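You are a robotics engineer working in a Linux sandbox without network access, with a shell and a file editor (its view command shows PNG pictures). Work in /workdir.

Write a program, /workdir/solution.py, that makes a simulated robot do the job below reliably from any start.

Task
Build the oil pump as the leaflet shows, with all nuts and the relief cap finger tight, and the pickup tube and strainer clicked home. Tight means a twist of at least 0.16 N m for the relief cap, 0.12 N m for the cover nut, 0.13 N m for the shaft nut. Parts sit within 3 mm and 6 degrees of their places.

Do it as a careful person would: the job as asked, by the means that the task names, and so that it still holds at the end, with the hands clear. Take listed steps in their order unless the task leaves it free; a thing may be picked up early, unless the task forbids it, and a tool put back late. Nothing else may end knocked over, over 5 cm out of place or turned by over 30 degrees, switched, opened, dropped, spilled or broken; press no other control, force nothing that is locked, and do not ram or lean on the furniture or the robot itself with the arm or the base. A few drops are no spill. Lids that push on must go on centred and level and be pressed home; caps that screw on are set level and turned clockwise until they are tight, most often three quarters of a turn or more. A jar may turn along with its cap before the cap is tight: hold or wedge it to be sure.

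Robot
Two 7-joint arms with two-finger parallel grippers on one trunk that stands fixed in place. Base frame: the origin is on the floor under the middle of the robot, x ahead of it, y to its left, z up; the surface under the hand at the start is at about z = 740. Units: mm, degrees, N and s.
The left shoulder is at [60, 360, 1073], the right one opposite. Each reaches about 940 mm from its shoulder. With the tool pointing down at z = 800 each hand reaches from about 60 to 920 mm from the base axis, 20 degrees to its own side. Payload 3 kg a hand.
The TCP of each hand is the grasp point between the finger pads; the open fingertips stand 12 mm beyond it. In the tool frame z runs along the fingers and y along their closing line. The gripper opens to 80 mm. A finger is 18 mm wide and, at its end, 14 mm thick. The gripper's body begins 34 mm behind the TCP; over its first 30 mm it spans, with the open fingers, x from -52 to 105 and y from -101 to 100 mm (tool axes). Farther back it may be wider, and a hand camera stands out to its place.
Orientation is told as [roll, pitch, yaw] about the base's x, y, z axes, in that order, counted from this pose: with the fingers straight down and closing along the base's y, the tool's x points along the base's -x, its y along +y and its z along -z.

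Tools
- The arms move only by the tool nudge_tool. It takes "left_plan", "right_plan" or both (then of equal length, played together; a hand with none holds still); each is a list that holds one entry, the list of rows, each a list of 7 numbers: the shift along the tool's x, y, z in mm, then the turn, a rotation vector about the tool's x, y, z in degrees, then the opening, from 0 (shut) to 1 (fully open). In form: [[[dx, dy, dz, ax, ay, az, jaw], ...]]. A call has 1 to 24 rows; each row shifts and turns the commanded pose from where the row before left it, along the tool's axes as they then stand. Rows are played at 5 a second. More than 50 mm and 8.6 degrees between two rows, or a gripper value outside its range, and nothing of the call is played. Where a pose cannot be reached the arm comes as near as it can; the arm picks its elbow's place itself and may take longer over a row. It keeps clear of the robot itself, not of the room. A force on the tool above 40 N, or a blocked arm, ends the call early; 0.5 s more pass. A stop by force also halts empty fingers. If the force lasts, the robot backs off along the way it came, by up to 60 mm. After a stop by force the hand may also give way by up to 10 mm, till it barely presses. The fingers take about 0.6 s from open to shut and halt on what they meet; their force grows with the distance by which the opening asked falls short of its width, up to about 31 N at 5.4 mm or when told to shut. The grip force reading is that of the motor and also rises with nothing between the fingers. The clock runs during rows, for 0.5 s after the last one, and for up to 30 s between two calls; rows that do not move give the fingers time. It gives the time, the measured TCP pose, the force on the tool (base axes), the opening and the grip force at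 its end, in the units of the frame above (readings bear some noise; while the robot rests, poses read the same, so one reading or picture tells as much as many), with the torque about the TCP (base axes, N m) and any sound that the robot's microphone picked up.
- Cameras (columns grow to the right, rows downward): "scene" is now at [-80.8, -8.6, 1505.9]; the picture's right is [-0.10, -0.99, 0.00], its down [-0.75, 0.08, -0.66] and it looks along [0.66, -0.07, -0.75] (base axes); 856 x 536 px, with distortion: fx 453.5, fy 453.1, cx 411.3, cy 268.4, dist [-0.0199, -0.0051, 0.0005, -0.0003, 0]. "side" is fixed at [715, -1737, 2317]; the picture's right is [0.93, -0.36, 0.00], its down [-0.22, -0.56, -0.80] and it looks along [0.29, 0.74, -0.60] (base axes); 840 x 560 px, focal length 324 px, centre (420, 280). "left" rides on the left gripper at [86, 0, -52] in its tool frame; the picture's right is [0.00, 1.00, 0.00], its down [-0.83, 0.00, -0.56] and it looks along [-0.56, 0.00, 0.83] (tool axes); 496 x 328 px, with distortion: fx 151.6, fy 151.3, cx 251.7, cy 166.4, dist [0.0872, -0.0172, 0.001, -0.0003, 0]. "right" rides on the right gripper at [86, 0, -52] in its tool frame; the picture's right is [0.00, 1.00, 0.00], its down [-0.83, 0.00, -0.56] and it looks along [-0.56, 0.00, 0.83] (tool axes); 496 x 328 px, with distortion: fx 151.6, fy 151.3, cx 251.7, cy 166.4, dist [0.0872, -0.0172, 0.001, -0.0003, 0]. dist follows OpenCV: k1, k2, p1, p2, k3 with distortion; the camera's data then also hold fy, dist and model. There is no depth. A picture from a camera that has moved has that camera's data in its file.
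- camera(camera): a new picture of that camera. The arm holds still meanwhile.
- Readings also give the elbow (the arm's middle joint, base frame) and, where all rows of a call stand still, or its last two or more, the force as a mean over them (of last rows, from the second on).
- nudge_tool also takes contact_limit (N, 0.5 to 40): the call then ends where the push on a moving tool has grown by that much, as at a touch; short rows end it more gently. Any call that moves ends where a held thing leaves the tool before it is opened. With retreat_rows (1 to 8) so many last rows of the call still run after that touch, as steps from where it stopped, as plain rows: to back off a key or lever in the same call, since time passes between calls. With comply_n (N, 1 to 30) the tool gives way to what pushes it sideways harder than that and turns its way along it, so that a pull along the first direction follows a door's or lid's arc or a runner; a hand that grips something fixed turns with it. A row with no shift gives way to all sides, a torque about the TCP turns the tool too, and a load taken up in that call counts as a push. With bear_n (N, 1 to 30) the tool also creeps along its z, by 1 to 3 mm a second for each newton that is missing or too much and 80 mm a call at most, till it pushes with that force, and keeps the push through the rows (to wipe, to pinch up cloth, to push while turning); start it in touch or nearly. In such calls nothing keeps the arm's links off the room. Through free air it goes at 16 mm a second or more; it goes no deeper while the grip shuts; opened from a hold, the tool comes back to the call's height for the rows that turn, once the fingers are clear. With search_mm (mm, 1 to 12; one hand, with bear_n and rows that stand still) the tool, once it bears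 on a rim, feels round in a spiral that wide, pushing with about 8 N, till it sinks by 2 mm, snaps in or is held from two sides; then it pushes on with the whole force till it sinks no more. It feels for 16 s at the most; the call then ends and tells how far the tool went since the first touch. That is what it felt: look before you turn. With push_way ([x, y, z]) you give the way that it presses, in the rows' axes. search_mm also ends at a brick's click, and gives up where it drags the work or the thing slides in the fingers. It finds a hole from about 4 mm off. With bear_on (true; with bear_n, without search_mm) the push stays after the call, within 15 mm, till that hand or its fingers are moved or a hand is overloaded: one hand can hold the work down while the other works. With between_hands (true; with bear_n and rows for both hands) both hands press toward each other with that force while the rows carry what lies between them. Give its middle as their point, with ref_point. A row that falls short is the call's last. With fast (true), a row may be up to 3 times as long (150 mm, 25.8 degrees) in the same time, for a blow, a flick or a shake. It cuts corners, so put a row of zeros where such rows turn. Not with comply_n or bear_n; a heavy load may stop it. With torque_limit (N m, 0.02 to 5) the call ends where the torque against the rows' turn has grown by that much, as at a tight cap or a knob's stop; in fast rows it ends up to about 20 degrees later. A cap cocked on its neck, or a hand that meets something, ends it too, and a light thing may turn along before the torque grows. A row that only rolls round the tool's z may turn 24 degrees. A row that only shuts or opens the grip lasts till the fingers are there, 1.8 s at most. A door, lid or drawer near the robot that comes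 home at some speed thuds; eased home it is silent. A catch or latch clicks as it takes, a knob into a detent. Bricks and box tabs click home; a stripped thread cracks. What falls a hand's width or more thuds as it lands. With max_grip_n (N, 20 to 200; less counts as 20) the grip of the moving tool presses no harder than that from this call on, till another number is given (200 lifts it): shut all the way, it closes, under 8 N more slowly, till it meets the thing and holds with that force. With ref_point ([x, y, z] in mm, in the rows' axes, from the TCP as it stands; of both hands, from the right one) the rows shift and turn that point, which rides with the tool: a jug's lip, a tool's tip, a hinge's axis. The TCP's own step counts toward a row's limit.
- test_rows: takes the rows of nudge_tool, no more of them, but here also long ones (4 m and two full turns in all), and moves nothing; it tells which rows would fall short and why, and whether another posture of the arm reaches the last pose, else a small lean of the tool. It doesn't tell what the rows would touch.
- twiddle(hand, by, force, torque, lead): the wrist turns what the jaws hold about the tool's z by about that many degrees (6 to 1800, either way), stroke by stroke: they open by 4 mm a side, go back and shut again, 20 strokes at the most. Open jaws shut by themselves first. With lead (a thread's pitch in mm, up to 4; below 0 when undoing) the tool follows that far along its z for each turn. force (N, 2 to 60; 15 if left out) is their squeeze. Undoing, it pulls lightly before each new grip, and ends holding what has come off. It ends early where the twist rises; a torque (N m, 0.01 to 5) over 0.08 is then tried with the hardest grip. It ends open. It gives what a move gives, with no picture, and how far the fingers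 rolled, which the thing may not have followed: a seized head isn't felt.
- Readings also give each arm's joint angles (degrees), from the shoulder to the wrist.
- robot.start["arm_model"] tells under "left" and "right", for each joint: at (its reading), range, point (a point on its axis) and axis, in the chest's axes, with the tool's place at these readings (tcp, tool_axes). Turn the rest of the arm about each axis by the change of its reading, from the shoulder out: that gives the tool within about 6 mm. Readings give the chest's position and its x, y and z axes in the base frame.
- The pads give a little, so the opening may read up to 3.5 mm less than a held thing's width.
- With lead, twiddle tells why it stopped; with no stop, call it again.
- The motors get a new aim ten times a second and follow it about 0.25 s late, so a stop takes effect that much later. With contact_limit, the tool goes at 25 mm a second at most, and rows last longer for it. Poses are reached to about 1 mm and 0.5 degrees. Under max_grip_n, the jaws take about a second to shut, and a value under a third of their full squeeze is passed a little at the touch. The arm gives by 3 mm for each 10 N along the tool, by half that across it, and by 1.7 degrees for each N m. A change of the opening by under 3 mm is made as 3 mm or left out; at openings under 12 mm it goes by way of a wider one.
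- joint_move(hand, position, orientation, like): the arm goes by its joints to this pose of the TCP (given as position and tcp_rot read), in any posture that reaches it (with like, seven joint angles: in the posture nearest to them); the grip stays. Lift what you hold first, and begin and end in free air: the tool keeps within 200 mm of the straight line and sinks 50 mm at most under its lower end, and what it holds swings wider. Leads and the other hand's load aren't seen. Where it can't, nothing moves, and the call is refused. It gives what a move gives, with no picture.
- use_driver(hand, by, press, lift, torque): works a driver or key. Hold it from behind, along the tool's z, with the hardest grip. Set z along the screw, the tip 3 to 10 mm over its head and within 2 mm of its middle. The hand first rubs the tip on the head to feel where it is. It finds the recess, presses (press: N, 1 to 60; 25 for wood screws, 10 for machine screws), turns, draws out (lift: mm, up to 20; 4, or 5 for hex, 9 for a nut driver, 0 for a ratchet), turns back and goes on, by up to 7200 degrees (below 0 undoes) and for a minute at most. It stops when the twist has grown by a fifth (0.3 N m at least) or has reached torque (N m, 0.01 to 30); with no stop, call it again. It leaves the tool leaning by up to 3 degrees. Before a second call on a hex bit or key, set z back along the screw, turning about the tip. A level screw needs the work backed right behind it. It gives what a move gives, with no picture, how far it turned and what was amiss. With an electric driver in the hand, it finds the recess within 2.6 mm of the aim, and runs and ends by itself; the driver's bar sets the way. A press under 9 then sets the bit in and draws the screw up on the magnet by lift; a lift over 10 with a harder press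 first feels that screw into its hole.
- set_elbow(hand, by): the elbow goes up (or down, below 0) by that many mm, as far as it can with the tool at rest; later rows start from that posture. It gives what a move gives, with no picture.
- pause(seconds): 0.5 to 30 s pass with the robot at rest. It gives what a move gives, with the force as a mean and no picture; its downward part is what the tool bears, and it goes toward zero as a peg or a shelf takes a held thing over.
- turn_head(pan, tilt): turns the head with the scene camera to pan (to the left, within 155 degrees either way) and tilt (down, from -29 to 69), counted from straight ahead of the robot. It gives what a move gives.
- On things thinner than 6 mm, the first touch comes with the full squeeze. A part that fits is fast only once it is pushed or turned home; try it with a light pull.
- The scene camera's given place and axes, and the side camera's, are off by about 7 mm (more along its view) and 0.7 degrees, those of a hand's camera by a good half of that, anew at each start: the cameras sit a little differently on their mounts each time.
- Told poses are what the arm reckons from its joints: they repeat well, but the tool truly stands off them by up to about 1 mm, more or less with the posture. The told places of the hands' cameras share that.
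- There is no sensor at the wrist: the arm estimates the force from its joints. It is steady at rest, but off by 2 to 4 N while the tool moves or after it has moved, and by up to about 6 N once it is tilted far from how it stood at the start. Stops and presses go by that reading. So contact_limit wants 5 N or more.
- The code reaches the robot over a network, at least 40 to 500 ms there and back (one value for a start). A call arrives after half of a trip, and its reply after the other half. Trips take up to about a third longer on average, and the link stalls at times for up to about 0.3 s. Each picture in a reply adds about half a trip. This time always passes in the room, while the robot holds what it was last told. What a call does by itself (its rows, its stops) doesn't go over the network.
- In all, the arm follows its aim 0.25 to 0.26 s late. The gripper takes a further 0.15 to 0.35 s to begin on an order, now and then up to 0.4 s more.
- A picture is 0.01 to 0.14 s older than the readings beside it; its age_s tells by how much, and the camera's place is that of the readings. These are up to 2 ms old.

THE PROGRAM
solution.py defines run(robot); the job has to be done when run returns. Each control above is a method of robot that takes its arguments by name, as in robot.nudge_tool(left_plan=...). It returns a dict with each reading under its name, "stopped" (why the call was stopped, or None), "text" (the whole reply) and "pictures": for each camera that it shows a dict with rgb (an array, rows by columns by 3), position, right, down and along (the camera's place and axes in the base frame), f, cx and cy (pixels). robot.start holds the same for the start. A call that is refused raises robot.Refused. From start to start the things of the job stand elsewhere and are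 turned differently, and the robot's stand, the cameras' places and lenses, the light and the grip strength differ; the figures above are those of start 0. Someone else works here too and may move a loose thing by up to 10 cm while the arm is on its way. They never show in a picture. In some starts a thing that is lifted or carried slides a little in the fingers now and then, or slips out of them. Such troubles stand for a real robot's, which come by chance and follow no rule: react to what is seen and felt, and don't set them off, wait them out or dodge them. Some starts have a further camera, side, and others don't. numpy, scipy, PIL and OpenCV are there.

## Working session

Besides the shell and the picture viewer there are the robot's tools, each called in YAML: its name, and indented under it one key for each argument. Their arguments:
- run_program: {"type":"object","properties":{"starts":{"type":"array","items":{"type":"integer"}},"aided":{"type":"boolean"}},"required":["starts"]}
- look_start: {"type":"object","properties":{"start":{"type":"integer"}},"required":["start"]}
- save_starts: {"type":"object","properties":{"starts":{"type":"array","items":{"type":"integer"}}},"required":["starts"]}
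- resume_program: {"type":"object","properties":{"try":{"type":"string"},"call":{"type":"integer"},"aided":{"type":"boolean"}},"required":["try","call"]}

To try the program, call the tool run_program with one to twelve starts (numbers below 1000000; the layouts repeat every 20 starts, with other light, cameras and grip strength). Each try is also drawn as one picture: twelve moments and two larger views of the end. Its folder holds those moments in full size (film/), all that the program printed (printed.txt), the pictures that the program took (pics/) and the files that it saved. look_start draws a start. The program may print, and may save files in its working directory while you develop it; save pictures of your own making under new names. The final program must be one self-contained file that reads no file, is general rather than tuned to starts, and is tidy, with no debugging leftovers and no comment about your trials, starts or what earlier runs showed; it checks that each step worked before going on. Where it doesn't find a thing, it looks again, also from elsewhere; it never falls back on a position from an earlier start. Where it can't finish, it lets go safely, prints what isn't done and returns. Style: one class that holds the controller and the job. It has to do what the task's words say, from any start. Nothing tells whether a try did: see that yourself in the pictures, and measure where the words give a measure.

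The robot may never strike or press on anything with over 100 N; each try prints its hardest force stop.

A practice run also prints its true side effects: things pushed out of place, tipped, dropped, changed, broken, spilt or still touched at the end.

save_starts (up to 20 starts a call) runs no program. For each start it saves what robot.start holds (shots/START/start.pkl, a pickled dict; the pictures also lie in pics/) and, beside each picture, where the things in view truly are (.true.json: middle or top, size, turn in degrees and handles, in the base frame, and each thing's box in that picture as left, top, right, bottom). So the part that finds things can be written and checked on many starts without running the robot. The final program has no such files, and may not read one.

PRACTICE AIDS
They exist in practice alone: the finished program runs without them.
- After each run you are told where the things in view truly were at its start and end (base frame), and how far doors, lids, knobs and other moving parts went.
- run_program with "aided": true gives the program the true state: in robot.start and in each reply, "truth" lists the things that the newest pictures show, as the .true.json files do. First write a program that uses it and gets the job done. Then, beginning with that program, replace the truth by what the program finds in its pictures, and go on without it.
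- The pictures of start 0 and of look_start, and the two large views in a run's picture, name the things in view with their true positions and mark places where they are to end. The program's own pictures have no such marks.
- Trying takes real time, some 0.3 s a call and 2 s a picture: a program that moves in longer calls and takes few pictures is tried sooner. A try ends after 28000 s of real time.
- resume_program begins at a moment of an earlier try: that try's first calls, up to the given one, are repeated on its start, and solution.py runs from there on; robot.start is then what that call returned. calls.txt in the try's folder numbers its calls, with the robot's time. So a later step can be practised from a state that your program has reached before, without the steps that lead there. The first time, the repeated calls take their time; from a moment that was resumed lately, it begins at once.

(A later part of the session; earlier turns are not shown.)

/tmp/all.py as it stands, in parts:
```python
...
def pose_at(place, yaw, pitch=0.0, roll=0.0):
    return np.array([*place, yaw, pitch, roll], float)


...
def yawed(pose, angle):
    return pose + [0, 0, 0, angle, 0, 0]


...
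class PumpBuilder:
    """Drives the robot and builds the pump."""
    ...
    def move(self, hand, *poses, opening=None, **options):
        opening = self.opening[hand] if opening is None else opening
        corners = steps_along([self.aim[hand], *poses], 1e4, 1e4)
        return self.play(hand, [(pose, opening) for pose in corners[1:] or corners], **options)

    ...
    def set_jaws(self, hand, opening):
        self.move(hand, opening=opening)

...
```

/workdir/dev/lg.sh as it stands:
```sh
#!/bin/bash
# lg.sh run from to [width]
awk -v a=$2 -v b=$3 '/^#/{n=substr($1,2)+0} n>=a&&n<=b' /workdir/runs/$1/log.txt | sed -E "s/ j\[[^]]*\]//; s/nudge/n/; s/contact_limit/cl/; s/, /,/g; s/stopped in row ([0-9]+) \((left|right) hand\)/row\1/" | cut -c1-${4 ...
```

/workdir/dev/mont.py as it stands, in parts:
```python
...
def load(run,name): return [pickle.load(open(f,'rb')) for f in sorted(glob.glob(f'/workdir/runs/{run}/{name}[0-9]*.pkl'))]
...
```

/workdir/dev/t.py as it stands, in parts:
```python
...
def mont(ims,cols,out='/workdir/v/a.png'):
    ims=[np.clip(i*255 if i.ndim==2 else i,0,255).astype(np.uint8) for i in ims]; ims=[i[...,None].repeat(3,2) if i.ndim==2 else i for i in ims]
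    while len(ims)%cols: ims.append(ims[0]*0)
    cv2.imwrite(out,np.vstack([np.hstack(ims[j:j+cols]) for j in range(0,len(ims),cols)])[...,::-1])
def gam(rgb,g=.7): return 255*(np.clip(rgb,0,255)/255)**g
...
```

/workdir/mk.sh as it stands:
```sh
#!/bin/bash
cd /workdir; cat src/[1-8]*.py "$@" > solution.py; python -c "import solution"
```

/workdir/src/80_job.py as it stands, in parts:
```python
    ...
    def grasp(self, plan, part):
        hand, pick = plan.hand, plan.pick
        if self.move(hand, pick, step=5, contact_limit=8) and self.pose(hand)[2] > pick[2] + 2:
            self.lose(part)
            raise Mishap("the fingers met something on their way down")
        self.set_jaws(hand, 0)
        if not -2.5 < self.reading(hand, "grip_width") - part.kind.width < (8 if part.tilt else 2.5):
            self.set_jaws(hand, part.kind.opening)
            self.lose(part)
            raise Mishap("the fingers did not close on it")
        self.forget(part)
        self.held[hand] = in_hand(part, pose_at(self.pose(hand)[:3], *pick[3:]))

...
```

```bash
cd /workdir; awk '/FIT shaft nut/{f=1} f' runs/028_start115/log.txt | sed -E "s/ j\[[^]]*\]//; s/nudge/n/; s/contact_limit/cl/; s/, /,/g; s/stopped in row ([0-9]+) \((left|right) hand\)/row\1/" | cut -c1-130 | head -100
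```

```text
> FIT shaft nut 15
#576 t1281.6 n19 l [340.6,560.0,998.4] [-0.1,0.1,-0.1] F[1.5,0.4,-0.6] M0.38 w21.1 g0   
#577 t1283.5 joint0 l [339.6,560.3,1000.1] [-0.1,0.1,0.0] F[1.8,1.0,-0.6] M0.43 w21.1 g0 {'position': [340.0,560.0,1000.0],'orient
#578 t1287.6 n16 r [475.5,-100.2,777.6] [0.1,0.0,104.7] F[-1.1,-3.5,-1.5] M0.11 w42.2 g0   
#579 camera right nadir_shaft-nut
> inspect shaft nut 0.89 [-0.2,0.0,0.0] 
> plan right direct 3.2 [490,-169,756,146,0,0] [533,82,848,206,0,0] 240
#580 t1290.1 n6 r [490.1,-170.4,779.0] [0.1,-0.1,146.1] F[-1.4,-1.3,-2.3] M0.09 w42.2 g0   
#581 camera right hover_shaft-nut
#582 t1292.0 n5 r [490.0,-170.7,755.8] [0.2,-0.1,145.8] F[-1.8,-2.9,-1.0] M0.16 w42.2 g0 {'cl': 8}  
#583 t1293.5 n1 r [490.1,-170.8,755.9] [0.1,-0.1,145.8] F[-1.1,-3.0,-1.4] M0.11 w18.5 g29   
#584 t1296.5 n10 r [497.4,45.0,857.7] [0.0,0.0,-154.2] F[-1.5,-4.0,-2.3] M0.08 w18.5 g29   
#585 camera right body
> body [532.3,63.8,271.1] [1.3,-0.4,-360.1]
#586 t1298.3 n4 r [534.0,80.3,872.1] [0.0,0.0,-154.3] F[-1.6,-2.4,-2.2] M0.17 w18.5 g30   
#587 t1299.3 n2 r [533.7,80.6,864.0] [-0.1,0.0,-154.3] F[-1.6,-4.0,-0.5] M0.13 w18.5 g28 {'cl': 7}  
#588 t1301.5 n6 r [533.4,81.0,856.7] [0.0,0.0,-154.4] F[-1.0,-2.2,-0.5] M0.2 w18.5 g29 {'cl': 7} row6: touch ["stopped in row 6 (r
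#589 t1306.8 n21 r [533.1,81.0,855.5] [-0.2,0.3,-33.6] F[-1.4,-1.5,3.3] M0.13 w18.5 g28   
#590 t1313.5 n22 r [533.4,80.0,856.3] [0.0,0.4,-33.9] F[-1.9,-1.5,-2.5] M0.05 w18.2 g29 {'torque_limit': 0.6}  
#591 t1319.8 n22 r [533.5,80.0,854.8] [0.0,0.3,-34.0] F[-2.3,-2.1,-2.0] M0.09 w18.5 g29 {'torque_limit': 0.6}  
#592 t1326.0 n22 r [533.1,80.4,853.6] [0.1,0.2,-33.9] F[-1.6,-1.3,-1.4] M0.1 w18.5 g29 {'torque_limit': 0.6}  
#593 t1332.3 n22 r [533.1,80.6,852.5] [0.1,0.1,-33.8] F[-2.3,-1.9,-1.9] M0.14 w18.5 g29 {'torque_limit': 0.6}  
#594 t1339.0 n22 r [533.2,80.5,851.2] [0.0,0.2,-33.6] F[-2.2,-2.1,-2.2] M0.2 w18.5 g29 {'torque_limit': 0.6}  
#595 t1345.3 n22 r [533.3,80.8,850.5] [-0.2,0.1,-33.7] F[-1.8,-3.0,-1.2] M0.06 w18.5 g29 {'torque_limit': 0.6}  
#596 t1351.6 n22 r [533.5,80.4,850.0] [-0.1,0.1,-33.9] F[-1.8,-2.2,-2.3] M0.23 w18.2 g29 {'torque_limit': 0.6}  
#597 t1357.9 n22 r [533.1,80.3,849.2] [0.0,0.3,-33.8] F[-1.8,-3.3,-2.0] M0.08 w18.2 g29 {'torque_limit': 0.6}  
#598 t1363.0 n14 r [532.9,80.8,848.7] [0.4,-0.3,-179.9] F[-3.0,-4.1,-1.4] M0.09 w18.5 g29 {'torque_limit': 0.6}  
#599 t1364.3 n1 r [533.5,80.4,848.6] [-0.1,-0.2,-179.8] F[-1.9,-2.7,-1.4] M0.19 w31.4 g0   
#600 t1369.8 n24 r [363.9,-545.1,996.2] [0.2,0.0,7.4] F[-0.4,-2.1,-2.6] M0.21 w31.4 g0   
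#601 t1370.7 n1 r [342.7,-559.0,1002.0] [0.2,0.2,0.0] F[-0.7,-2.7,-2.0] M0.19 w31.4 g0   
#602 t1374.8 n16 l [531.8,157.6,850.2] [-0.3,-58.0,-90.0] F[1.1,1.8,0.3] M0.24 w0.0 g21   
#603 t1376.9 n7 l [531.4,130.5,833.2] [-0.3,-58.0,-89.9] F[0.6,2.1,1.3] M0.44 w0.0 g22 {'cl': 10}  
#604 t1378.8 n7 l [531.9,123.3,829.4] [-0.2,-58.0,-89.9] F[0.0,2.8,1.2] M0.41 w0.0 g21 {'cl': 6} row6: touch ["stopped in row 6 (l
#605 t1380.1 n3 l [532.5,122.9,829.0] [0.0,-57.9,-89.9] F[-4.0,15.6,15.2] M0.43 w0.0 g21 {'bear_n': 20,'bear_on': True}  ['left_st
#606 t1384.8 n18 r [530.6,82.3,875.8] [0.2,-20.3,120.0] F[-1.7,-1.7,-1.9] M-0.05 w31.4 g0   ['left_still pressing with: 20']
> tighten
#607 t1385.7 n1 r [530.9,81.8,850.7] [0.2,-20.3,119.9] F[-2.3,-2.5,-2.6] M0.12 w31.4 g0   ['left_still pressing with: 20']
#608 t1387.4 n3 r [531.7,82.0,850.6] [-0.1,-20.4,108.4] F[1.5,-0.1,-2.4] M0.0 w18.2 g29   ['left_still pressing with: 20']
#609 t1388.5 n2 r [531.9,82.1,850.6] [-0.1,-20.4,96.2] F[2.7,0.8,-2.0] M0.1 w18.2 g29   ['left_still pressing with: 20']
#610 t1389.6 n2 r [532.2,82.1,850.5] [0.1,-20.4,84.2] F[3.5,0.3,-2.6] M0.16 w18.2 g29   ['left_still pressing with: 20']
#611 t1390.6 n2 r [532.4,81.9,850.6] [0.1,-20.2,72.3] F[3.2,1.1,-2.3] M0.17 w18.2 g30   ['left_still pressing with: 20']
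#612 t1392.0 n2 r [532.6,81.6,850.6] [0.3,-20.3,60.4] F[4.0,0.2,-1.6] M0.21 w18.2 g29   ['left_still pressing with: 20']
#613 t1393.5 n1 r [532.6,81.9,850.5] [0.3,-20.2,60.2] F[-0.8,-2.3,-1.2] M0.13 w31.2 g0   ['left_still pressing with: 20']
#614 t1395.9 n8 r [531.2,81.4,850.2] [0.1,-20.1,120.0] F[-1.2,-1.6,-2.3] M-0.03 w31.2 g0   ['left_still pressing with: 20']
#615 t1397.6 n3 r [531.6,81.7,850.1] [0.2,-20.2,108.2] F[-0.3,-3.6,-1.0] M0.23 w18.2 g29   ['left_still pressing with: 20']
#616 t1398.8 pause0 l [534.8,122.8,827.9] [0.3,-57.9,-89.9] F[3.1,15.0,14.9] M0.48 w0.0 g21 {'seconds': 0.5}  ['left_still pressin
#616 t1398.8 pause0 r [531.6,81.8,850.0] [0.2,-20.2,108.2] F[-0.7,-4.1,-1.1] M0.1 w18.2 g29 {'seconds': 0.5}  ['left_still pressin
#617 t1400.1 n1 r [531.0,81.4,850.2] [0.1,-20.1,108.2] F[-0.9,-3.0,-1.3] M-0.02 w31.2 g0   ['left_still pressing with: 20']
#618 t1401.8 n3 r [531.6,81.8,850.3] [0.1,-20.2,96.6] F[0.4,-2.2,-0.2] M0.22 w18.2 g29   ['left_still pressing with: 20']
#619 t1403.0 pause0 l [535.1,122.7,827.9] [0.4,-57.9,-89.9] F[4.0,14.5,14.3] M0.48 w0.0 g21 {'seconds': 0.5}  ['left_still pressin
#619 t1403.0 pause0 r [531.6,81.8,850.3] [0.1,-20.2,96.3] F[-0.2,-2.5,0.3] M0.18 w18.2 g29 {'seconds': 0.5}  ['left_still pressing
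#620 t1404.2 n1 r [530.9,82.1,849.8] [0.1,-20.2,96.3] F[-1.4,-3.3,-2.0] M-0.04 w31.2 g0   ['left_still pressing with: 20']
#621 t1406.2 n3 r [531.5,81.4,850.0] [0.2,-20.3,84.4] F[3.6,-2.7,-1.4] M0.23 w18.2 g29   ['left_still pressing with: 20']
#622 t1407.4 pause0 l [535.3,122.7,827.8] [0.4,-57.9,-89.9] F[4.5,14.0,14.2] M0.47 w0.0 g21 {'seconds': 0.5}  ['left_still pressin
#622 t1407.4 pause0 r [531.4,81.4,850.0] [0.1,-20.3,84.3] F[2.7,-2.5,-1.3] M0.18 w18.2 g29 {'seconds': 0.5}  ['left_still pressing
#623 t1408.7 n1 r [530.9,81.9,849.9] [0.1,-20.2,84.3] F[-1.9,-2.8,-1.7] M0.0 w31.2 g0   ['left_still pressing with: 20']
#624 t1410.4 n3 r [532.2,82.0,850.1] [0.2,-20.2,81.4] F[0.4,-3.3,-2.0] M0.02 w18.5 g29  row3: the force on the tool passed its lim
#625 t1411.6 n3 r [532.1,81.7,850.0] [0.3,-20.3,59.9] F[1.8,-1.2,-2.8] M0.11 w18.2 g29   
#626 t1412.9 n1 r [531.8,80.9,850.4] [0.3,-20.3,59.8] F[-0.9,-2.7,-2.7] M0.07 w31.2 g0   
#627 t1415.2 n8 r [532.3,80.5,850.3] [0.0,-20.0,120.2] F[-1.4,-2.3,-1.7] M0.04 w31.2 g0   
#628 t1417.1 n3 r [532.2,80.6,850.1] [0.1,-20.2,108.0] F[-1.4,-2.4,-1.9] M0.12 w18.5 g29   
#629 t1419.0 n2 r [531.5,80.7,849.5] [-0.2,-20.2,96.0] F[-0.1,-2.3,-3.1] M0.07 w18.5 g29   
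#630 t1420.8 n2 r [531.8,81.0,849.6] [0.3,-20.3,84.0] F[-1.8,-4.7,-2.9] M0.05 w18.5 g29   
#631 t1421.8 n2 r [531.7,81.6,849.8] [0.4,-20.4,72.1] F[-1.9,-4.3,-3.9] M0.06 w18.5 g29   
#632 t1422.9 n2 r [531.9,81.2,850.0] [0.6,-20.1,59.8] F[-2.2,-4.5,-2.4] M0.15 w18.5 g30   
#633 t1425.0 n1 r [532.0,80.3,850.0] [0.1,-20.3,60.0] F[-0.4,-2.9,-1.5] M0.16 w31.4 g0   
#634 t1427.3 n8 r [531.9,81.0,850.3] [0.3,-20.2,119.7] F[-1.4,-1.1,-1.5] M0.02 w31.4 g0   
#635 t1429.0 n3 r [531.6,80.7,849.1] [0.0,-20.2,108.0] F[-0.4,-1.8,-1.2] M0.14 w18.5 g29   
#636 t1430.8 n2 r [531.6,80.9,848.6] [0.0,-20.4,95.9] F[0.7,-3.3,-7.7] M0.12 w18.5 g29   
#637 t1431.9 n2 r [531.4,81.2,848.9] [0.0,-20.3,83.8] F[-1.4,-1.7,-10.4] M-0.03 w18.5 g29   
#638 t1433.0 n2 r [531.8,81.2,849.0] [0.3,-20.3,71.9] F[-1.8,-5.4,-7.3] M0.09 w18.5 g29   
#639 t1434.2 n2 r [532.0,81.5,848.8] [0.4,-20.0,59.7] F[-1.2,-5.4,-7.9] M0.2 w18.5 g29   
#640 t1435.4 pause0 l [535.8,123.5,828.3] [0.2,-58.0,-89.9] F[1.0,5.8,3.9] M0.44 w0.0 g0 {'seconds': 0.5}  
#640 t1435.4 pause0 r [531.9,81.4,848.8] [0.3,-20.1,59.8] F[-1.2,-5.5,-7.6] M0.17 w18.5 g29 {'seconds': 0.5}  
#641 t1438.2 n1 r [531.9,81.6,847.3] [0.3,-20.1,59.8] F[-1.2,-3.2,-0.8] M0.01 w31.4 g0   
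#642 t1440.5 n8 r [532.2,81.3,849.4] [0.3,-20.3,120.1] F[-1.7,-2.7,-1.8] M0.06 w31.4 g0   
#643 t1443.2 n3 r [531.7,80.6,848.6] [0.3,-20.3,108.1] F[-0.4,-2.5,-6.5] M0.1 w18.5 g29   
#644 t1444.4 n2 r [531.4,81.5,849.0] [0.5,-20.3,95.7] F[-1.9,-5.3,-7.8] M0.12 w18.5 g29   
#645 t1445.4 n2 r [531.7,81.9,849.4] [0.3,-20.3,83.8] F[0.0,-2.7,-9.0] M0.06 w18.5 g29   
#646 t1446.5 n2 r [531.5,81.8,849.5] [0.4,-19.9,72.0] F[-1.5,-4.7,-8.1] M0.03 w18.5 g29   
#647 t1447.6 n2 r [532.3,81.5,849.6] [0.5,-19.9,59.8] F[-1.7,-3.2,-5.7] M0.0 w18.5 g30   
#648 t1449.4 n1 r [532.0,80.6,849.6] [0.5,-19.9,59.8] F[-1.4,-3.2,-2.3] M-0.05 w31.2 g0   
#649 t1451.9 n8 r [531.9,80.7,850.0] [0.2,-20.1,120.2] F[-1.4,-2.7,-1.1] M-0.11 w31.2 g0   
#650 t1453.7 n3 r [532.1,81.1,850.1] [0.2,-20.2,108.0] F[-0.7,-3.5,-1.2] M-0.03 w18.2 g29   
#651 t1455.5 n2 r [531.8,81.1,849.4] [0.1,-20.2,96.1] F[-0.6,-3.4,-1.2] M0.04 w18.2 g29   
#652 t1456.7 pause0 l [535.7,123.0,827.8] [0.3,-57.9,-90.0] F[-1.6,3.8,1.6] M0.48 w0.0 g0 {'seconds': 0.5}  
#652 t1456.7 pause0 r [531.9,81.1,849.4] [0.1,-20.2,96.1] F[-0.9,-3.9,-1.7] M0.03 w18.2 g29 {'seconds': 0.5}  
#653 t1458.0 n1 r [532.0,81.3,851.5] [0.1,-20.2,96.1] F[-0.9,-2.8,-3.2] M-0.04 w31.2 g0   
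#654 t1459.7 n3 r [531.9,81.3,850.3] [0.3,-20.0,83.9] F[-0.8,-4.1,-1.5] M0.09 w18.2 g30   
#655 t1460.8 n2 r [532.0,81.2,849.9] [0.3,-20.1,72.0] F[-0.2,-2.5,-2.3] M0.05 w18.2 g29   
#656 t1461.9 n2 r [532.0,81.2,849.8] [0.3,-20.3,60.1] F[-1.1,-2.2,-2.6] M0.04 w18.2 g29   
#657 t1463.7 n1 r [532.1,81.3,849.7] [0.3,-20.3,59.6] F[-1.6,-2.4,-3.1] M0.1 w31.2 g0   
#658 t1466.0 n8 r [532.2,80.0,850.1] [0.6,-20.2,120.0] F[-1.7,-3.0,-2.6] M-0.02 w31.2 g0   
#659 t1467.7 n3 r [531.7,81.1,849.4] [0.3,-20.2,107.9] F[-0.1,-1.3,-2.1] M-0.02 w18.2 g29   
#660 t1468.8 n2 r [532.0,81.1,849.1] [0.1,-20.4,96.1] F[-0.5,-1.4,-2.3] M0.04 w18.2 g29   
#661 t1469.9 n2 r [532.0,81.0,849.2] [0.6,-20.3,83.7] F[-6.6,-4.1,10.5] M-0.15 w18.2 g29   
#662 t1471.1 n2 r [532.2,81.3,848.4] [0.6,-19.9,72.1] F[-0.3,-1.1,-1.7] M0.03 w18.2 g29   
#663 t1472.2 n2 r [532.0,81.3,848.6] [0.4,-20.1,60.0] F[-1.8,-2.3,-1.8] M0.24 w18.2 g29   
#664 t1473.4 pause0 l [535.6,123.0,827.9] [0.2,-58.0,-89.9] F[-1.5,2.7,2.9] M0.34 w0.0 g0 {'seconds': 0.5}  
#664 t1473.4 pause0 r [532.1,81.2,848.7] [0.4,-20.2,59.9] F[1.4,-1.8,-2.6] M0.11 w18.2 g29 {'seconds': 0.5}  
```

```bash
cd /workdir; L(){ dev/lg.sh 028_start115 $1 $2 175 | sed -E "s/\['left_still pressing with: 20'\]/B/; s/\{'seconds': 0.5\}//" | cut -c1-120; }; L 772 785; echo; L 949 962; echo; L 1118 1140; echo; L 1300 1322
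```

```text
#772 t1658.4 n1 r [531.8,80.4,846.4] [-0.2,-1.1,-153.7] F[-2.0,-6.1,-1.3] M0.06 w21.1 g29   
#773 t1660.1 n1 r [531.9,81.5,846.1] [-0.7,-0.8,-153.7] F[-1.7,-2.4,-1.8] M0.09 w31.0 g0   
#774 t1665.8 n24 r [429.7,-499.3,974.8] [0.8,0.6,36.9] F[-1.0,-3.4,-1.3] M0.14 w31.0 g0   
#775 t1667.5 n5 r [342.3,-560.2,999.0] [0.2,1.1,0.1] F[-2.3,-2.7,-2.6] M0.11 w31.0 g0   
#776 t1671.4 n16 l [536.5,158.4,851.8] [1.2,-58.0,-90.7] F[0.6,0.6,1.9] M0.42 w0.0 g0   
#777 t1673.6 n7 l [531.5,131.0,830.8] [0.8,-58.0,-90.3] F[-0.2,2.0,1.9] M0.31 w0.0 g0 {'cl': 10}  
#778 t1675.7 n7 l [532.0,124.4,827.1] [0.8,-58.0,-90.3] F[-0.8,2.6,1.2] M0.37 w0.0 g0 {'cl': 6} row7: touch ["stopped in
#779 t1677.0 n3 l [532.6,124.1,826.7] [1.1,-58.1,-90.3] F[-4.2,15.0,13.1] M0.3 w0.0 g0 {'bear_n': 20,'bear_on': True}  B
#780 t1682.0 n18 r [531.3,80.0,874.6] [0.9,-21.0,119.7] F[-1.1,-2.1,-2.5] M0.06 w34.1 g0   B
> tighten
#781 t1684.2 n1 r [531.4,81.5,850.0] [0.9,-20.9,119.7] F[-2.1,-3.0,-2.4] M0.02 w31.0 g0   B
#782 t1685.9 n3 r [530.6,82.1,850.1] [0.8,-20.6,108.5] F[-2.7,-1.9,-2.1] M0.19 w18.2 g29   B
#783 t1686.7 pause0 l [535.7,123.7,826.7] [1.4,-58.2,-90.3] F[-0.6,2.0,1.6] M0.24 w0.0 g0  stopped (left hand): the forc
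#783 t1686.7 pause0 r [530.8,82.1,849.9] [0.8,-20.6,108.3] F[-2.1,-1.3,-2.7] M0.09 w18.2 g29  stopped (left hand): the f
#784 t1687.7 n1 r [530.8,82.1,849.8] [0.9,-20.6,108.3] F[-2.2,-2.6,-2.9] M0.08 w31.2 g0   
#785 t1689.4 n3 r [531.6,81.9,849.4] [0.9,-20.6,96.2] F[-1.0,-2.4,-1.7] M0.11 w18.2 g29   

#949 t1951.9 n1 r [531.7,80.4,846.7] [-1.0,-1.6,-152.3] F[0.1,-5.0,-0.2] M0.1 w21.1 g29   
#950 t1953.6 n1 r [531.6,80.4,845.5] [-1.0,-1.6,-152.2] F[-2.1,-4.3,-1.7] M0.15 w31.0 g0   
#951 t1959.2 n24 r [441.9,-500.8,973.4] [1.4,1.1,37.6] F[-1.3,-3.4,-1.7] M0.21 w31.0 g0   
#952 t1961.0 n5 r [355.9,-564.0,999.7] [0.2,2.0,0.8] F[-2.6,-3.0,-2.4] M0.15 w31.0 g0   
#953 t1962.1 set_e0 r [356.0,-563.1,1000.0] [0.4,1.9,0.9] F[-2.8,-2.3,-2.3] M-0.03 w31.0 g0 {'by': 100}  ['right hand ou
#954 t1966.8 n16 l [535.4,158.7,849.5] [0.4,-58.0,-89.7] F[0.6,2.0,1.7] M0.51 w0.0 g0   
#955 t1969.6 n7 l [532.1,129.9,832.7] [0.4,-57.9,-89.7] F[-0.6,1.9,1.1] M0.51 w0.0 g0 {'cl': 10}  
#956 t1971.7 n7 l [532.0,122.6,828.8] [0.3,-58.0,-89.7] F[-0.5,1.5,1.1] M0.38 w0.0 g0 {'cl': 6} row7: touch ["stopped in
#957 t1973.0 n3 l [533.2,122.2,828.7] [0.5,-58.1,-89.7] F[-4.3,14.2,15.5] M0.38 w0.5 g2 {'bear_n': 20,'bear_on': True}  
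#958 t1977.4 n18 r [516.3,84.3,873.8] [1.8,-21.1,120.4] F[-2.0,-3.1,-1.9] M0.02 w34.1 g0   B
> tighten
#959 t1978.8 n1 r [530.8,80.0,850.0] [1.7,-21.2,120.3] F[-2.0,-3.2,-2.6] M0.1 w31.0 g0   B
#960 t1980.5 n3 r [530.6,80.3,850.0] [1.6,-20.9,108.6] F[-1.5,-0.5,-1.2] M0.22 w18.5 g29   B
#961 t1981.3 n2 r [530.9,80.3,849.9] [1.6,-20.9,108.3] F[-1.9,-2.7,-0.7] M0.16 w18.2 g29  row1: the force on the tool pa
#962 t1982.8 n4 r [531.5,80.2,849.3] [0.2,-20.2,84.1] F[-0.6,-0.7,-2.6] M0.09 w18.2 g29   

#1118 t2242.5 n1 r [531.4,80.1,847.4] [-0.4,-0.9,-153.0] F[-1.7,-3.3,-1.7] M0.13 w21.1 g29   
#1119 t2244.2 n1 r [531.3,80.2,847.4] [-0.4,-0.9,-153.0] F[-2.6,-2.2,-2.2] M0.09 w31.0 g0   
#1120 t2250.5 n24 r [435.4,-498.6,977.4] [0.8,0.8,37.4] F[-1.7,-3.2,-3.0] M0.16 w31.0 g0   
#1121 t2252.2 n5 r [348.1,-560.1,1002.3] [0.1,0.7,0.5] F[-2.3,-3.3,-3.1] M0.11 w31.0 g0   
#1122 t2256.9 n16 l [537.0,160.3,850.7] [0.6,-58.0,-89.8] F[1.3,0.6,0.0] M0.39 w0.0 g0   
#1123 t2259.9 n8 l [533.1,128.6,833.0] [0.5,-58.0,-89.9] F[-0.7,2.0,0.3] M0.39 w0.0 g0 {'cl': 10}  
#1124 t2261.9 n7 l [533.0,122.2,828.6] [0.6,-58.0,-89.9] F[0.1,2.2,0.2] M0.38 w0.0 g0 {'cl': 6} row6: touch ["stopped in
#1125 t2263.2 n3 l [533.9,121.8,828.3] [0.8,-58.1,-89.9] F[-3.9,15.1,14.6] M0.28 w0.5 g2 {'bear_n': 20,'bear_on': True} 
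#1126 t2268.2 n18 r [521.6,80.5,872.8] [0.9,-20.4,120.2] F[-2.8,-2.7,-3.2] M0.04 w34.1 g0   B
> tighten
#1127 t2270.4 n1 r [530.5,80.1,850.0] [0.9,-20.4,120.2] F[-2.0,-3.8,-2.1] M-0.08 w31.0 g0   B
#1128 t2272.1 n3 r [530.2,80.9,850.3] [0.7,-20.5,108.9] F[-2.7,-0.7,-2.3] M0.26 w18.2 g29   B
#1129 t2273.8 pause0 l [537.5,121.7,828.6] [1.2,-58.0,-89.8] F[0.7,2.7,0.0] M0.35 w0.0 g0   
#1129 t2273.8 pause0 r [530.5,80.7,849.7] [0.9,-20.4,108.8] F[-1.1,-3.0,-2.7] M0.05 w18.2 g29   
#1130 t2274.9 n1 r [530.4,81.0,851.0] [0.9,-20.4,108.8] F[-1.6,-2.8,-2.6] M-0.12 w31.2 g0   
#1131 t2277.1 n3 r [530.4,81.0,849.2] [0.4,-20.5,97.1] F[-0.9,-2.7,-4.1] M0.05 w18.2 g29   
#1132 t2278.3 pause0 l [537.8,122.4,829.0] [1.2,-58.0,-89.7] F[1.9,3.8,1.4] M0.28 w0.0 g0   
#1132 t2278.3 pause0 r [530.4,81.0,849.2] [0.5,-20.5,97.1] F[-1.3,-3.2,-5.0] M0.05 w18.2 g29   
#1133 t2280.4 n1 r [529.8,80.9,850.4] [1.0,-20.6,96.9] F[-0.3,-3.3,-2.5] M0.03 w31.2 g0   
#1134 t2282.1 n3 r [530.7,81.0,849.8] [0.8,-20.3,85.1] F[-0.4,-2.0,-2.2] M0.09 w18.2 g29   
#1135 t2283.3 n2 r [531.1,80.9,849.8] [0.7,-20.2,73.0] F[4.2,-1.7,-4.2] M0.24 w18.2 g29   
#1136 t2284.5 pause0 l [537.7,122.3,829.1] [1.2,-58.1,-89.8] F[2.1,2.7,2.5] M0.38 w0.0 g0   
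#1136 t2284.5 pause0 r [531.1,80.9,849.8] [0.7,-20.2,72.9] F[4.3,-1.3,-4.2] M0.21 w18.2 g29   
#1137 t2286.0 n1 r [531.1,80.9,849.8] [0.8,-20.2,72.9] F[0.2,-3.2,-3.3] M0.13 w31.2 g0   
#1138 t2287.7 n3 r [531.2,80.8,849.6] [0.6,-19.9,61.2] F[2.5,-2.0,-3.4] M0.06 w18.5 g29   
#1139 t2289.4 n1 r [531.1,80.9,849.6] [0.6,-19.9,61.3] F[-2.1,-3.1,-2.9] M-0.01 w31.4 g0   
#1140 t2291.7 n8 r [530.3,80.4,850.3] [0.6,-20.5,120.9] F[-2.6,-2.2,-1.8] M0.03 w31.4 g0   

#1300 t2545.5 n1 r [530.3,79.2,847.1] [-1.0,-1.5,-151.5] F[-0.8,-4.0,-2.1] M0.13 w21.1 g29   
#1301 t2548.0 n1 r [529.3,80.6,847.1] [-0.9,-1.5,-151.5] F[-2.2,-3.5,-2.3] M0.06 w31.0 g0   
#1302 t2553.5 n24 r [446.8,-499.7,975.2] [1.0,1.0,38.3] F[-0.8,-2.8,-2.8] M0.13 w31.0 g0   
#1303 t2555.2 n5 r [361.3,-563.1,1000.2] [0.4,1.7,1.5] F[-2.1,-2.9,-3.2] M0.01 w31.0 g0   
#1304 t2556.4 set_e0 r [361.4,-563.7,1001.2] [0.3,1.7,1.7] F[-2.0,-3.8,-2.3] M0.07 w31.0 g0 {'by': 100}  ['right hand ou
#1305 t2561.1 n16 l [536.1,157.4,850.1] [0.5,-57.9,-89.7] F[0.4,1.4,2.2] M0.54 w0.0 g0   
#1306 t2563.3 n7 l [530.8,129.1,832.6] [0.4,-57.9,-89.6] F[-0.4,3.0,1.1] M0.46 w0.0 g0 {'cl': 10}  
#1307 t2565.5 n7 l [531.4,121.8,828.4] [0.4,-57.9,-89.6] F[-0.3,3.2,0.0] M0.49 w0.0 g0 {'cl': 6} row7: touch ["stopped i
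#1308 t2566.8 n3 l [531.7,121.3,828.2] [0.7,-58.0,-89.7] F[-2.1,15.6,13.9] M0.51 w0.2 g2 {'bear_n': 20,'bear_on': True} 
#1309 t2571.9 n18 r [508.0,82.3,875.1] [1.3,-21.1,121.2] F[-2.7,-2.7,-2.0] M-0.02 w34.1 g0   B
> tighten
#1310 t2574.0 n1 r [529.5,80.0,849.2] [1.3,-21.1,121.2] F[-1.2,-2.6,-2.9] M-0.01 w31.0 g0   B
#1311 t2575.7 n3 r [529.7,80.6,849.2] [1.4,-20.7,109.7] F[-3.4,-3.0,-3.0] M0.2 w18.5 g29   B
#1312 t2576.9 pause0 l [535.1,121.3,828.2] [1.1,-57.9,-89.6] F[5.8,15.1,11.0] M0.65 w0.0 g0   B
#1312 t2576.9 pause0 r [529.7,80.6,849.2] [1.4,-20.7,109.7] F[-3.8,-3.3,-3.5] M0.15 w18.5 g29   B
#1313 t2578.0 n1 r [529.9,80.0,849.5] [1.4,-20.7,109.2] F[-2.1,-3.0,-4.0] M-0.07 w31.4 g0   B
#1314 t2579.7 n3 r [529.8,81.4,850.0] [1.8,-20.5,97.8] F[-0.1,-0.6,-3.5] M0.36 w19.7 g29   B
#1315 t2580.9 pause0 l [535.8,121.3,828.2] [1.1,-58.0,-89.6] F[6.2,15.0,11.8] M0.56 w0.2 g0   B
#1315 t2580.9 pause0 r [529.8,81.4,850.0] [1.8,-20.5,97.4] F[-0.5,-0.8,-3.6] M0.31 w19.7 g29   B
#1316 t2582.2 n1 r [529.6,80.6,849.9] [1.8,-20.5,96.9] F[-2.8,-2.1,-3.2] M-0.02 w30.7 g0   B
> tight
#1317 t2583.6 n1 r [530.3,80.6,850.1] [1.8,-20.5,96.9] F[-1.5,-2.2,-3.2] M0.02 w33.6 g0   B
#1318 t2588.3 n19 r [362.5,-564.5,1001.7] [0.3,1.7,1.9] F[-2.1,-1.9,-2.9] M0.13 w33.6 g0   B
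#1319 t2589.2 n1 l [530.3,150.3,846.4] [0.9,-58.0,-90.1] F[0.3,0.8,-0.8] M0.36 w0.0 g0   
> DONE shaft nut
> FIT tube 16
#1320 t2594.3 n15 l [572.3,55.8,859.3] [0.0,-0.1,-8.4] F[1.1,1.7,0.5] M0.55 w0.0 g0   
#1321 t2596.1 set_e0 l [572.4,55.4,859.0] [0.1,-0.1,-8.4] F[0.6,1.9,-0.8] M0.27 w0.0 g0 {'by': 100}  ['left hand out of 
#1322 camera left body
> body [532.3,61.3,271.8] [-0.1,-0.9,-359.8]
```

```bash
cd /workdir; cat dev/x1.py; sed -n '598,606p' runs/028_start115/calls.txt | cut -c1-200; python - <<'EOF'
import pickle
s=pickle.load(open('/workdir/runs/020_start20/start.pkl','rb'))
for j in s['arm_model']['left']['joints'] if 'joints' in s['arm_model']['left'] else []: print(j['range'])
print(s['arm_model']['left'].keys())
EOF
for n in 101 103 105 106 111 112 113 116 117 118; do awk '/FIT shaft nut/{f=1} /DONE shaft nut/{f=0} f' runs/028_start$n/log.txt | grep -E "bear_on|pause" | awk -v n=$n '/bear_on/{h=$4} $4==h{print n,$0}' | sed -E "s/, /,/g; s/\{.*//; s/ t[0-9.]+ [a-z0-9]+//; s/ w[0-9.]+ g[0-9]+//" | (head -1; tail -1) ; done
```

```text
def run(robot):
    j=PumpBuilder(robot); h='right'; P=j.pose(h); start=pose_at((653.6,-86.4,806.8),P[3]); last=[None,0]
    j.aim[h]=pose_at((P[0],P[1],P[2]),P[3])
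    def yaw():
        T=robot.camera(camera=h)['truth']; t=min((t for t in T if 'nut' in t['name']),key=lambda t:apart(t['centre'],start))
        if last[0] is not None: last[1]+=wrap(last[0]-t['yaw'])
        last[0]=t['yaw']; return f"nut{last[1]:.1f} z{t['centre'][2]}"
    j.move(h,start,opening=26); print(j.pose(h).round(1),yaw(),j.state.get('right_grasp_force'))
    def step(to,**o):
        j.play(h,[(j.aim[h],0),(yawed(start,-to),0)],**o); j.call('pause',seconds=.5)
        a=j.reading(h,'moment')[2]; w=j.reading(h,'grip_width'); g=j.state.get('right_grasp_force'); y=yaw(); j.set_jaws(h,26); b=j.reading(h,'moment')[2]
        print(to,w,g,f'{a:.2f} d{a-b:.2f}',y,yaw(),flush=True); return w
    for s in range(4):
        j.move(h,start,opening=26,turn=24,step=1); done=False
        for to in (range(12,61,12) if s<2 else range(6,61,6)):
            w=step(to)
            if w>17: done=True; break
        if done: break
    a=to
    def fast(name,**o):
        # realign with the flats by the true turn, then turn through the corner
        base=last[1]%60; S=yawed(start,60-base) if base>30 else yawed(start,-base)
        j.move(h,S,opening=26,turn=24,step=1); j.set_jaws(h,0); w0=j.reading(h,'grip_width')
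        j.move(h,yawed(S,-24),**o); w=j.reading(h,'grip_width'); j.set_jaws(h,26); print(name,w0,w,yaw(),flush=True)
    fast('slow',turn=4); fast('8',turn=8); fast('12',turn=12); fast('24',turn=24); fast('24',turn=24); fast('24',turn=24)
    base=last[1]%60; S=yawed(start,60-base) if base>30 else yawed(start,-base); j.move(h,S,opening=26,turn=24,step=1)
    o=robot.twiddle(hand=h,by=40,force=60,torque=0.3,lead=1.5); print(o['text'][-400:],yaw())
598 1363.0 s nudge_tool
599 1364.3 s nudge_tool
600 1369.8 s nudge_tool
601 1370.7 s nudge_tool
602 1374.8 s nudge_tool
603 1376.9 s nudge_tool
604 1378.8 s nudge_tool
605 1380.1 s nudge_tool
606 1384.8 s nudge_tool
dict_keys(['at', 'range', 'point', 'axis', 'slides', 'tcp', 'tool_axes'])
101 #621 l [563.9,-91.1,826.8] [0.3,-58.2,-89.8] F[-4.0,13.5,12.0] M-0.3 j[39,39,-5,107,101,47,-139] 
103 #631 l [606.0,-22.3,829.8] [0.2,-58.3,-90.1] F[-9.0,15.0,14.3] M-0.07 j[43,40,-19,107,99,59,-138] 
105 #607 r [585.6,-7.5,828.9] [-0.6,-58.1,90.4] F[-4.4,-14.5,12.1] M-0.08 j[-20,49,50,115,62,22,-135] 
106 #676 l [611.0,30.9,829.1] [0.3,-58.1,-90.1] F[-3.8,11.9,17.9] M-0.1 j[45,40,-28,111,99,66,-140] 
111 #631 r [661.5,-115.7,827.8] [-0.4,-58.0,70.0] F[-7.5,-13.5,12.6] M-0.17 j[5,36,10,112,98,40,-144] 
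112 #632 l [509.7,-106.3,828.0] [-0.4,-57.9,-89.6] F[-5.5,14.8,12.6] M0.01 j[55,36,-18,114,111,50,-141] 
113 #605 l [611.9,87.8,830.7] [0.2,-58.1,-90.0] F[-4.0,15.4,14.2] M-0.22 j[26,35,-12,114,89,61,-143] 
116 #644 r [705.9,-192.1,830.9] [0.1,-57.9,99.8] F[-3.2,-14.8,12.5] M-0.11 j[-48,79,65,93,-13,51,-97] 
117 #619 r [499.6,-101.9,829.4] [-0.3,-58.2,90.3] F[-1.7,-13.2,14.8] M-0.14 j[-10,26,28,135,86,43,-154] 
118 #654 r [647.1,-236.1,827.8] [-0.6,-58.1,90.2] F[-2.4,-14.0,14.9] M0.27 j[-28,41,29,111,54,50,-136] 
```

```bash
cd /workdir; python - <<'EOF'
import pickle
s=pickle.load(open('/workdir/runs/020_start20/start.pkl','rb'))
print(s['arm_model']['left']['range'],s['arm_model']['right']['range'])
EOF
cat > dev/x2.py <<'EOF'

def run(robot):
    j=PumpBuilder(robot); h='right'; o='left'; start=pose_at((531,81.8,850),120,-20); j.aim[h]=pose_at((530.6,82.3,875.5),120,-20); j.opening[h]=31; j.opening[o]=0; k=[0]
    def say(tag,pic=False):
        T=''
        if pic:
            r=robot.camera(camera=o); k[0]+=1; cv2.imwrite(f'p{k[0]:02d}.png',r['pictures'][o]['rgb'][...,::-1])
            T=[(t['name'][:5],t['centre'][:2],t['yaw']) for t in r['truth'] if t['name'] in('drive gear','oil pump body')]
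        s=j.state; print(tag,s['left_position'],s['left_contact_force'],s['right_moment'][2],s['right_grip_width'],(s['stopped'] or '')[:40],s.get('left_still pressing with'),T,flush=True)
    for s in range(3):
        j.move(h,start,opening=31); say('start',True); j.set_jaws(h,0)
        for to in range(6,61,6):
            j.move(h,yawed(start,-to)); say(to,s>0 and to%12==0)
        j.set_jaws(h,31)
EOF
./mk.sh dev/x2.py
```

```text
[[-164.0, 164.0], [-99.0, 99.0], [-164.0, 164.0], [6.0, 174.0], [-164.0, 164.0], [-33.0, 179.0], [-209.0, 119.0]] [[-164.0, 164.0], [-99.0, 99.0], [-164.0, 164.0], [6.0, 174.0], [-164.0, 164.0], [-33.0, 179.0], [-209.0, 119.0]]
```

resume_program:
  try: "runs/028_start115"
  call: 606
  aided: true

```text
start 115: the program ran to its end; ended at 1431 s after 52 calls; force stops 1, the hardest at 40 N; side effects: lube wheel is still touched; picture: runs/029_start115/film.png
truly, at the start (base frame, mm): oil pump body middle [537.0, 42.0, 772.0], turned -87.0 degrees; dowel middle [591.0, 371.0, 765.0], turned -89.0 degrees; dowel middle [592.0, 321.0, 765.0], turned -89.0 degrees; long-shaft gear middle [817.0, 348.0, 790.0], turned -75.0 degrees; short-shaft gear middle [719.0, 127.0, 773.0], turned 85.0 degrees; relief plunger middle [714.0, 12.0, 753.0], turned 33.0 degrees; relief spring middle [490.0, 169.0, 758.0], turned 115.0 degrees; pump cover middle [617.0, -192.0, 752.0], turned -43.0 degrees; flanged bush middle [434.0, 325.0, 752.0], turned 97.0 degrees; flanged bush middle [471.0, 256.0, 752.0], turned 101.0 degrees; drive gear middle [397.0, 55.0, 750.0], turned -146.0 degrees; relief cap middle [646.0, 11.0, 755.0], turned 64.0 degrees; cover nut middle [681.0, -41.0, 745.0], turned 180.0 degrees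; cover nut middle [397.0, -166.0, 745.0], turned 115.0 degrees; cover nut middle [635.0, -318.0, 745.0], turned 176.0 degrees; cover nut middle [592.0, -340.0, 745.0], turned -133.0 degrees
truly, at the end (base frame, mm): oil pump body middle [534.0, 39.0, 772.0], turned -89.0 degrees; dowel middle [525.0, 8.0, 775.0], turned -88.0 degrees; dowel middle [532.0, 116.0, 775.0], turned -66.0 degrees; long-shaft gear middle [533.0, 79.0, 795.0], turned -143.0 degrees; short-shaft gear middle [533.0, 44.0, 778.0], turned 127.0 degrees; pump cover middle [533.0, 62.0, 792.0], turned -89.0 degrees; flanged bush middle [533.0, 44.0, 799.0], turned 88.0 degrees; flanged bush middle [533.0, 80.0, 799.0], turned 103.0 degrees; drive gear middle [532.0, 79.0, 822.0], turned 34.0 degrees; relief cap middle [535.0, -35.0, 796.0], turned 71.0 degrees; cover nut middle [496.0, 4.0, 796.0], turned -170.0 degrees; cover nut middle [573.0, 6.0, 796.0], turned 96.0 degrees; cover nut middle [493.0, 118.0, 796.0], turned -55.0 degrees; cover nut middle [571.0, 120.0, 796.0], turned -170.0 degrees; shaft nut middle [533.0, 79.0, 837.0], turned -11.0 degrees; pickup tube middle [380.0, 163.0, 759.0], turned -170.0 degrees
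[-1.0, 13.8, 14.3] 0.27 18.2  20 
24 [533.5, 123.0, 828.2] [-0.4, 14.1, 14.1] 0.08 18.2  20 
30 [533.7, 122.9, 828.3] [-0.1, 13.8, 14.1] 0.13 18.2  20 
36 [533.9, 122.9, 828.2] [0.2, 13.4, 13.4] 0.08 18.2  20 
42 [534.1, 122.9, 828.2] [-0.6, 15.9, 15.5] 0.13 18.2  20 
48 [534.6, 122.8, 828.4] [1.8, 14.5, 14.5] 0.13 18.2  20 
54 [534.7, 122.8, 828.3] [1.4, 14.9, 15.0] 0.1 18.2  20 
60 [535.0, 122.7, 828.4] [2.2, 14.6, 14.8] 0.1 18.2  20 
start [534.8, 122.8, 828.2] [1.8, 15.2, 14.1] 0.01 31.2  20 [('oil p', [534.0, 39.0], -89.0), ('drive', [532.0, 79.0], 39.0)]
6 [535.1, 122.7, 828.2] [2.9, 14.3, 13.7] 0.16 18.2  20 
12 [535.1, 122.7, 828.2] [3.2, 14.5, 11.6] 0.19 18.2  20 [('oil p', [534.0, 39.0], -89.0), ('drive', [532.0, 79.0], 38.0)]
18 [535.3, 122.5, 828.2] [3.2, 14.4, 14.5] 0.22 18.2  20 
24 [535.3, 122.5, 828.2] [3.3, 14.5, 14.3] 0.19 18.2  20 [('oil p', [534.0, 39.0], -89.0), ('drive', [532.0, 79.0], 37.0)]
30 [535.5, 122.5, 828.2] [4.1, 13.7, 13.9] 0.22 18.2  20 
36 [535.7, 122.5, 828.1] [4.4, 13.8, 14.1] 0.07 18.2  20 [('oil p', [534.0, 39.0], -89.0), ('drive', [532.0, 79.0], 36.0)]
42 [535.6, 122.5, 828.1] [4.9, 13.6, 13.0] 0.33 18.5  20 
48 [536.1, 122.5, 828.1] [7.0, 13.1, 14.5] 0.28 18.7  20 [('oil p', [534.0, 39.0], -89.0), ('drive', [531.0, 79.0], 33.0)]
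54 [536.1, 122.5, 828.0] [6.5, 12.9, 14.3] 0.56 19.4  20 
60 [536.1, 122.5, 828.0] [5.6, 14.9, 14.3] 0.49 20.2  20 [('oil p', [534.0, 39.0], -89.0), ('drive', [531.0, 79.0], 33.0)]
start [535.6, 122.6, 828.0] [3.6, 15.8, 14.1] -0.06 31.0  20 [('oil p', [534.0, 39.0], -89.0), ('drive', [532.0, 79.0], 35.0)]
6 [535.8, 122.6, 828.0] [4.7, 15.3, 13.4] 0.1 20.9  20 
12 [535.9, 122.6, 828.0] [4.8, 15.5, 13.2] 0.03 20.9  20 [('oil p', [534.0, 39.0], -89.0), ('drive', [532.0, 79.0], 34.0)]
18 [535.7, 122.6, 828.0] [4.2, 15.6, 13.2] 0.11 20.6  20 
24 [535.6, 122.6, 828.0] [4.2, 15.5, 13.1] 0.08 20.2  20 [('oil p', [534.0, 39.0], -89.0), ('drive', [532.0, 79.0], 35.0)]
30 [535.4, 122.7, 827.9] [3.5, 16.0, 13.6] -0.08 19.4  20 
36 [535.2, 122.7, 827.9] [2.6, 16.3, 13.6] 0.01 18.5  20 [('oil p', [534.0, 39.0], -89.0), ('drive', [532.0, 79.0], 36.0)]
42 [535.7, 122.6, 827.9] [4.1, 15.0, 13.0] 0.4 18.2  20 
48 [536.1, 122.6, 827.9] [5.1, 15.4, 14.1] 0.33 18.7  20 [('oil p', [534.0, 39.0], -89.0), ('drive', [531.0, 79.0], 33.0)]
54 [536.2, 122.4, 827.8] [5.8, 14.4, 13.4] 0.3 19.2  20 
60 [536.2, 122.4, 827.8] [5.4, 15.3, 14.6] 0.47 19.7  20 [('oil p', [534.0, 39.0], -89.0), ('drive', [531.0, 79.0], 33.0)]
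```

```bash
cd /workdir; head -6 runs/029_start115/printed.txt; grep -n -i "stop" runs/029_start115/calls.txt | tail -5; python - <<'EOF'
exec(open('/workdir/dev/t.py').read())
ims=[cv2.resize(cv2.imread(f'/workdir/runs/029_start115/p{k:02d}.png')[150:328,150:350,::-1],None,fx=3,fy=3,interpolation=cv2.INTER_CUBIC) for k in (2,7)]
mont([gam(i) for i in ims],2)
EOF
```

```text
start [533.0, 123.0, 828.5] [-2.0, 15.5, 15.9] 0.16 31.4  20 [('oil p', [534.0, 39.0], -89.0), ('drive', [533.0, 79.0], 44.0)]
6 [533.4, 123.0, 828.3] [-0.8, 14.2, 14.3] 0.04 18.2  20 
12 [533.3, 123.0, 828.3] [-0.7, 13.8, 14.1] 0.16 18.2  20 
18 [533.4, 123.0, 828.3] [-1.0, 13.8, 14.3] 0.27 18.2  20 
24 [533.5, 123.0, 828.2] [-0.4, 14.1, 14.1] 0.08 18.2  20 
30 [533.7, 122.9, 828.3] [-0.1, 13.8, 14.1] 0.13 18.2  20 
```

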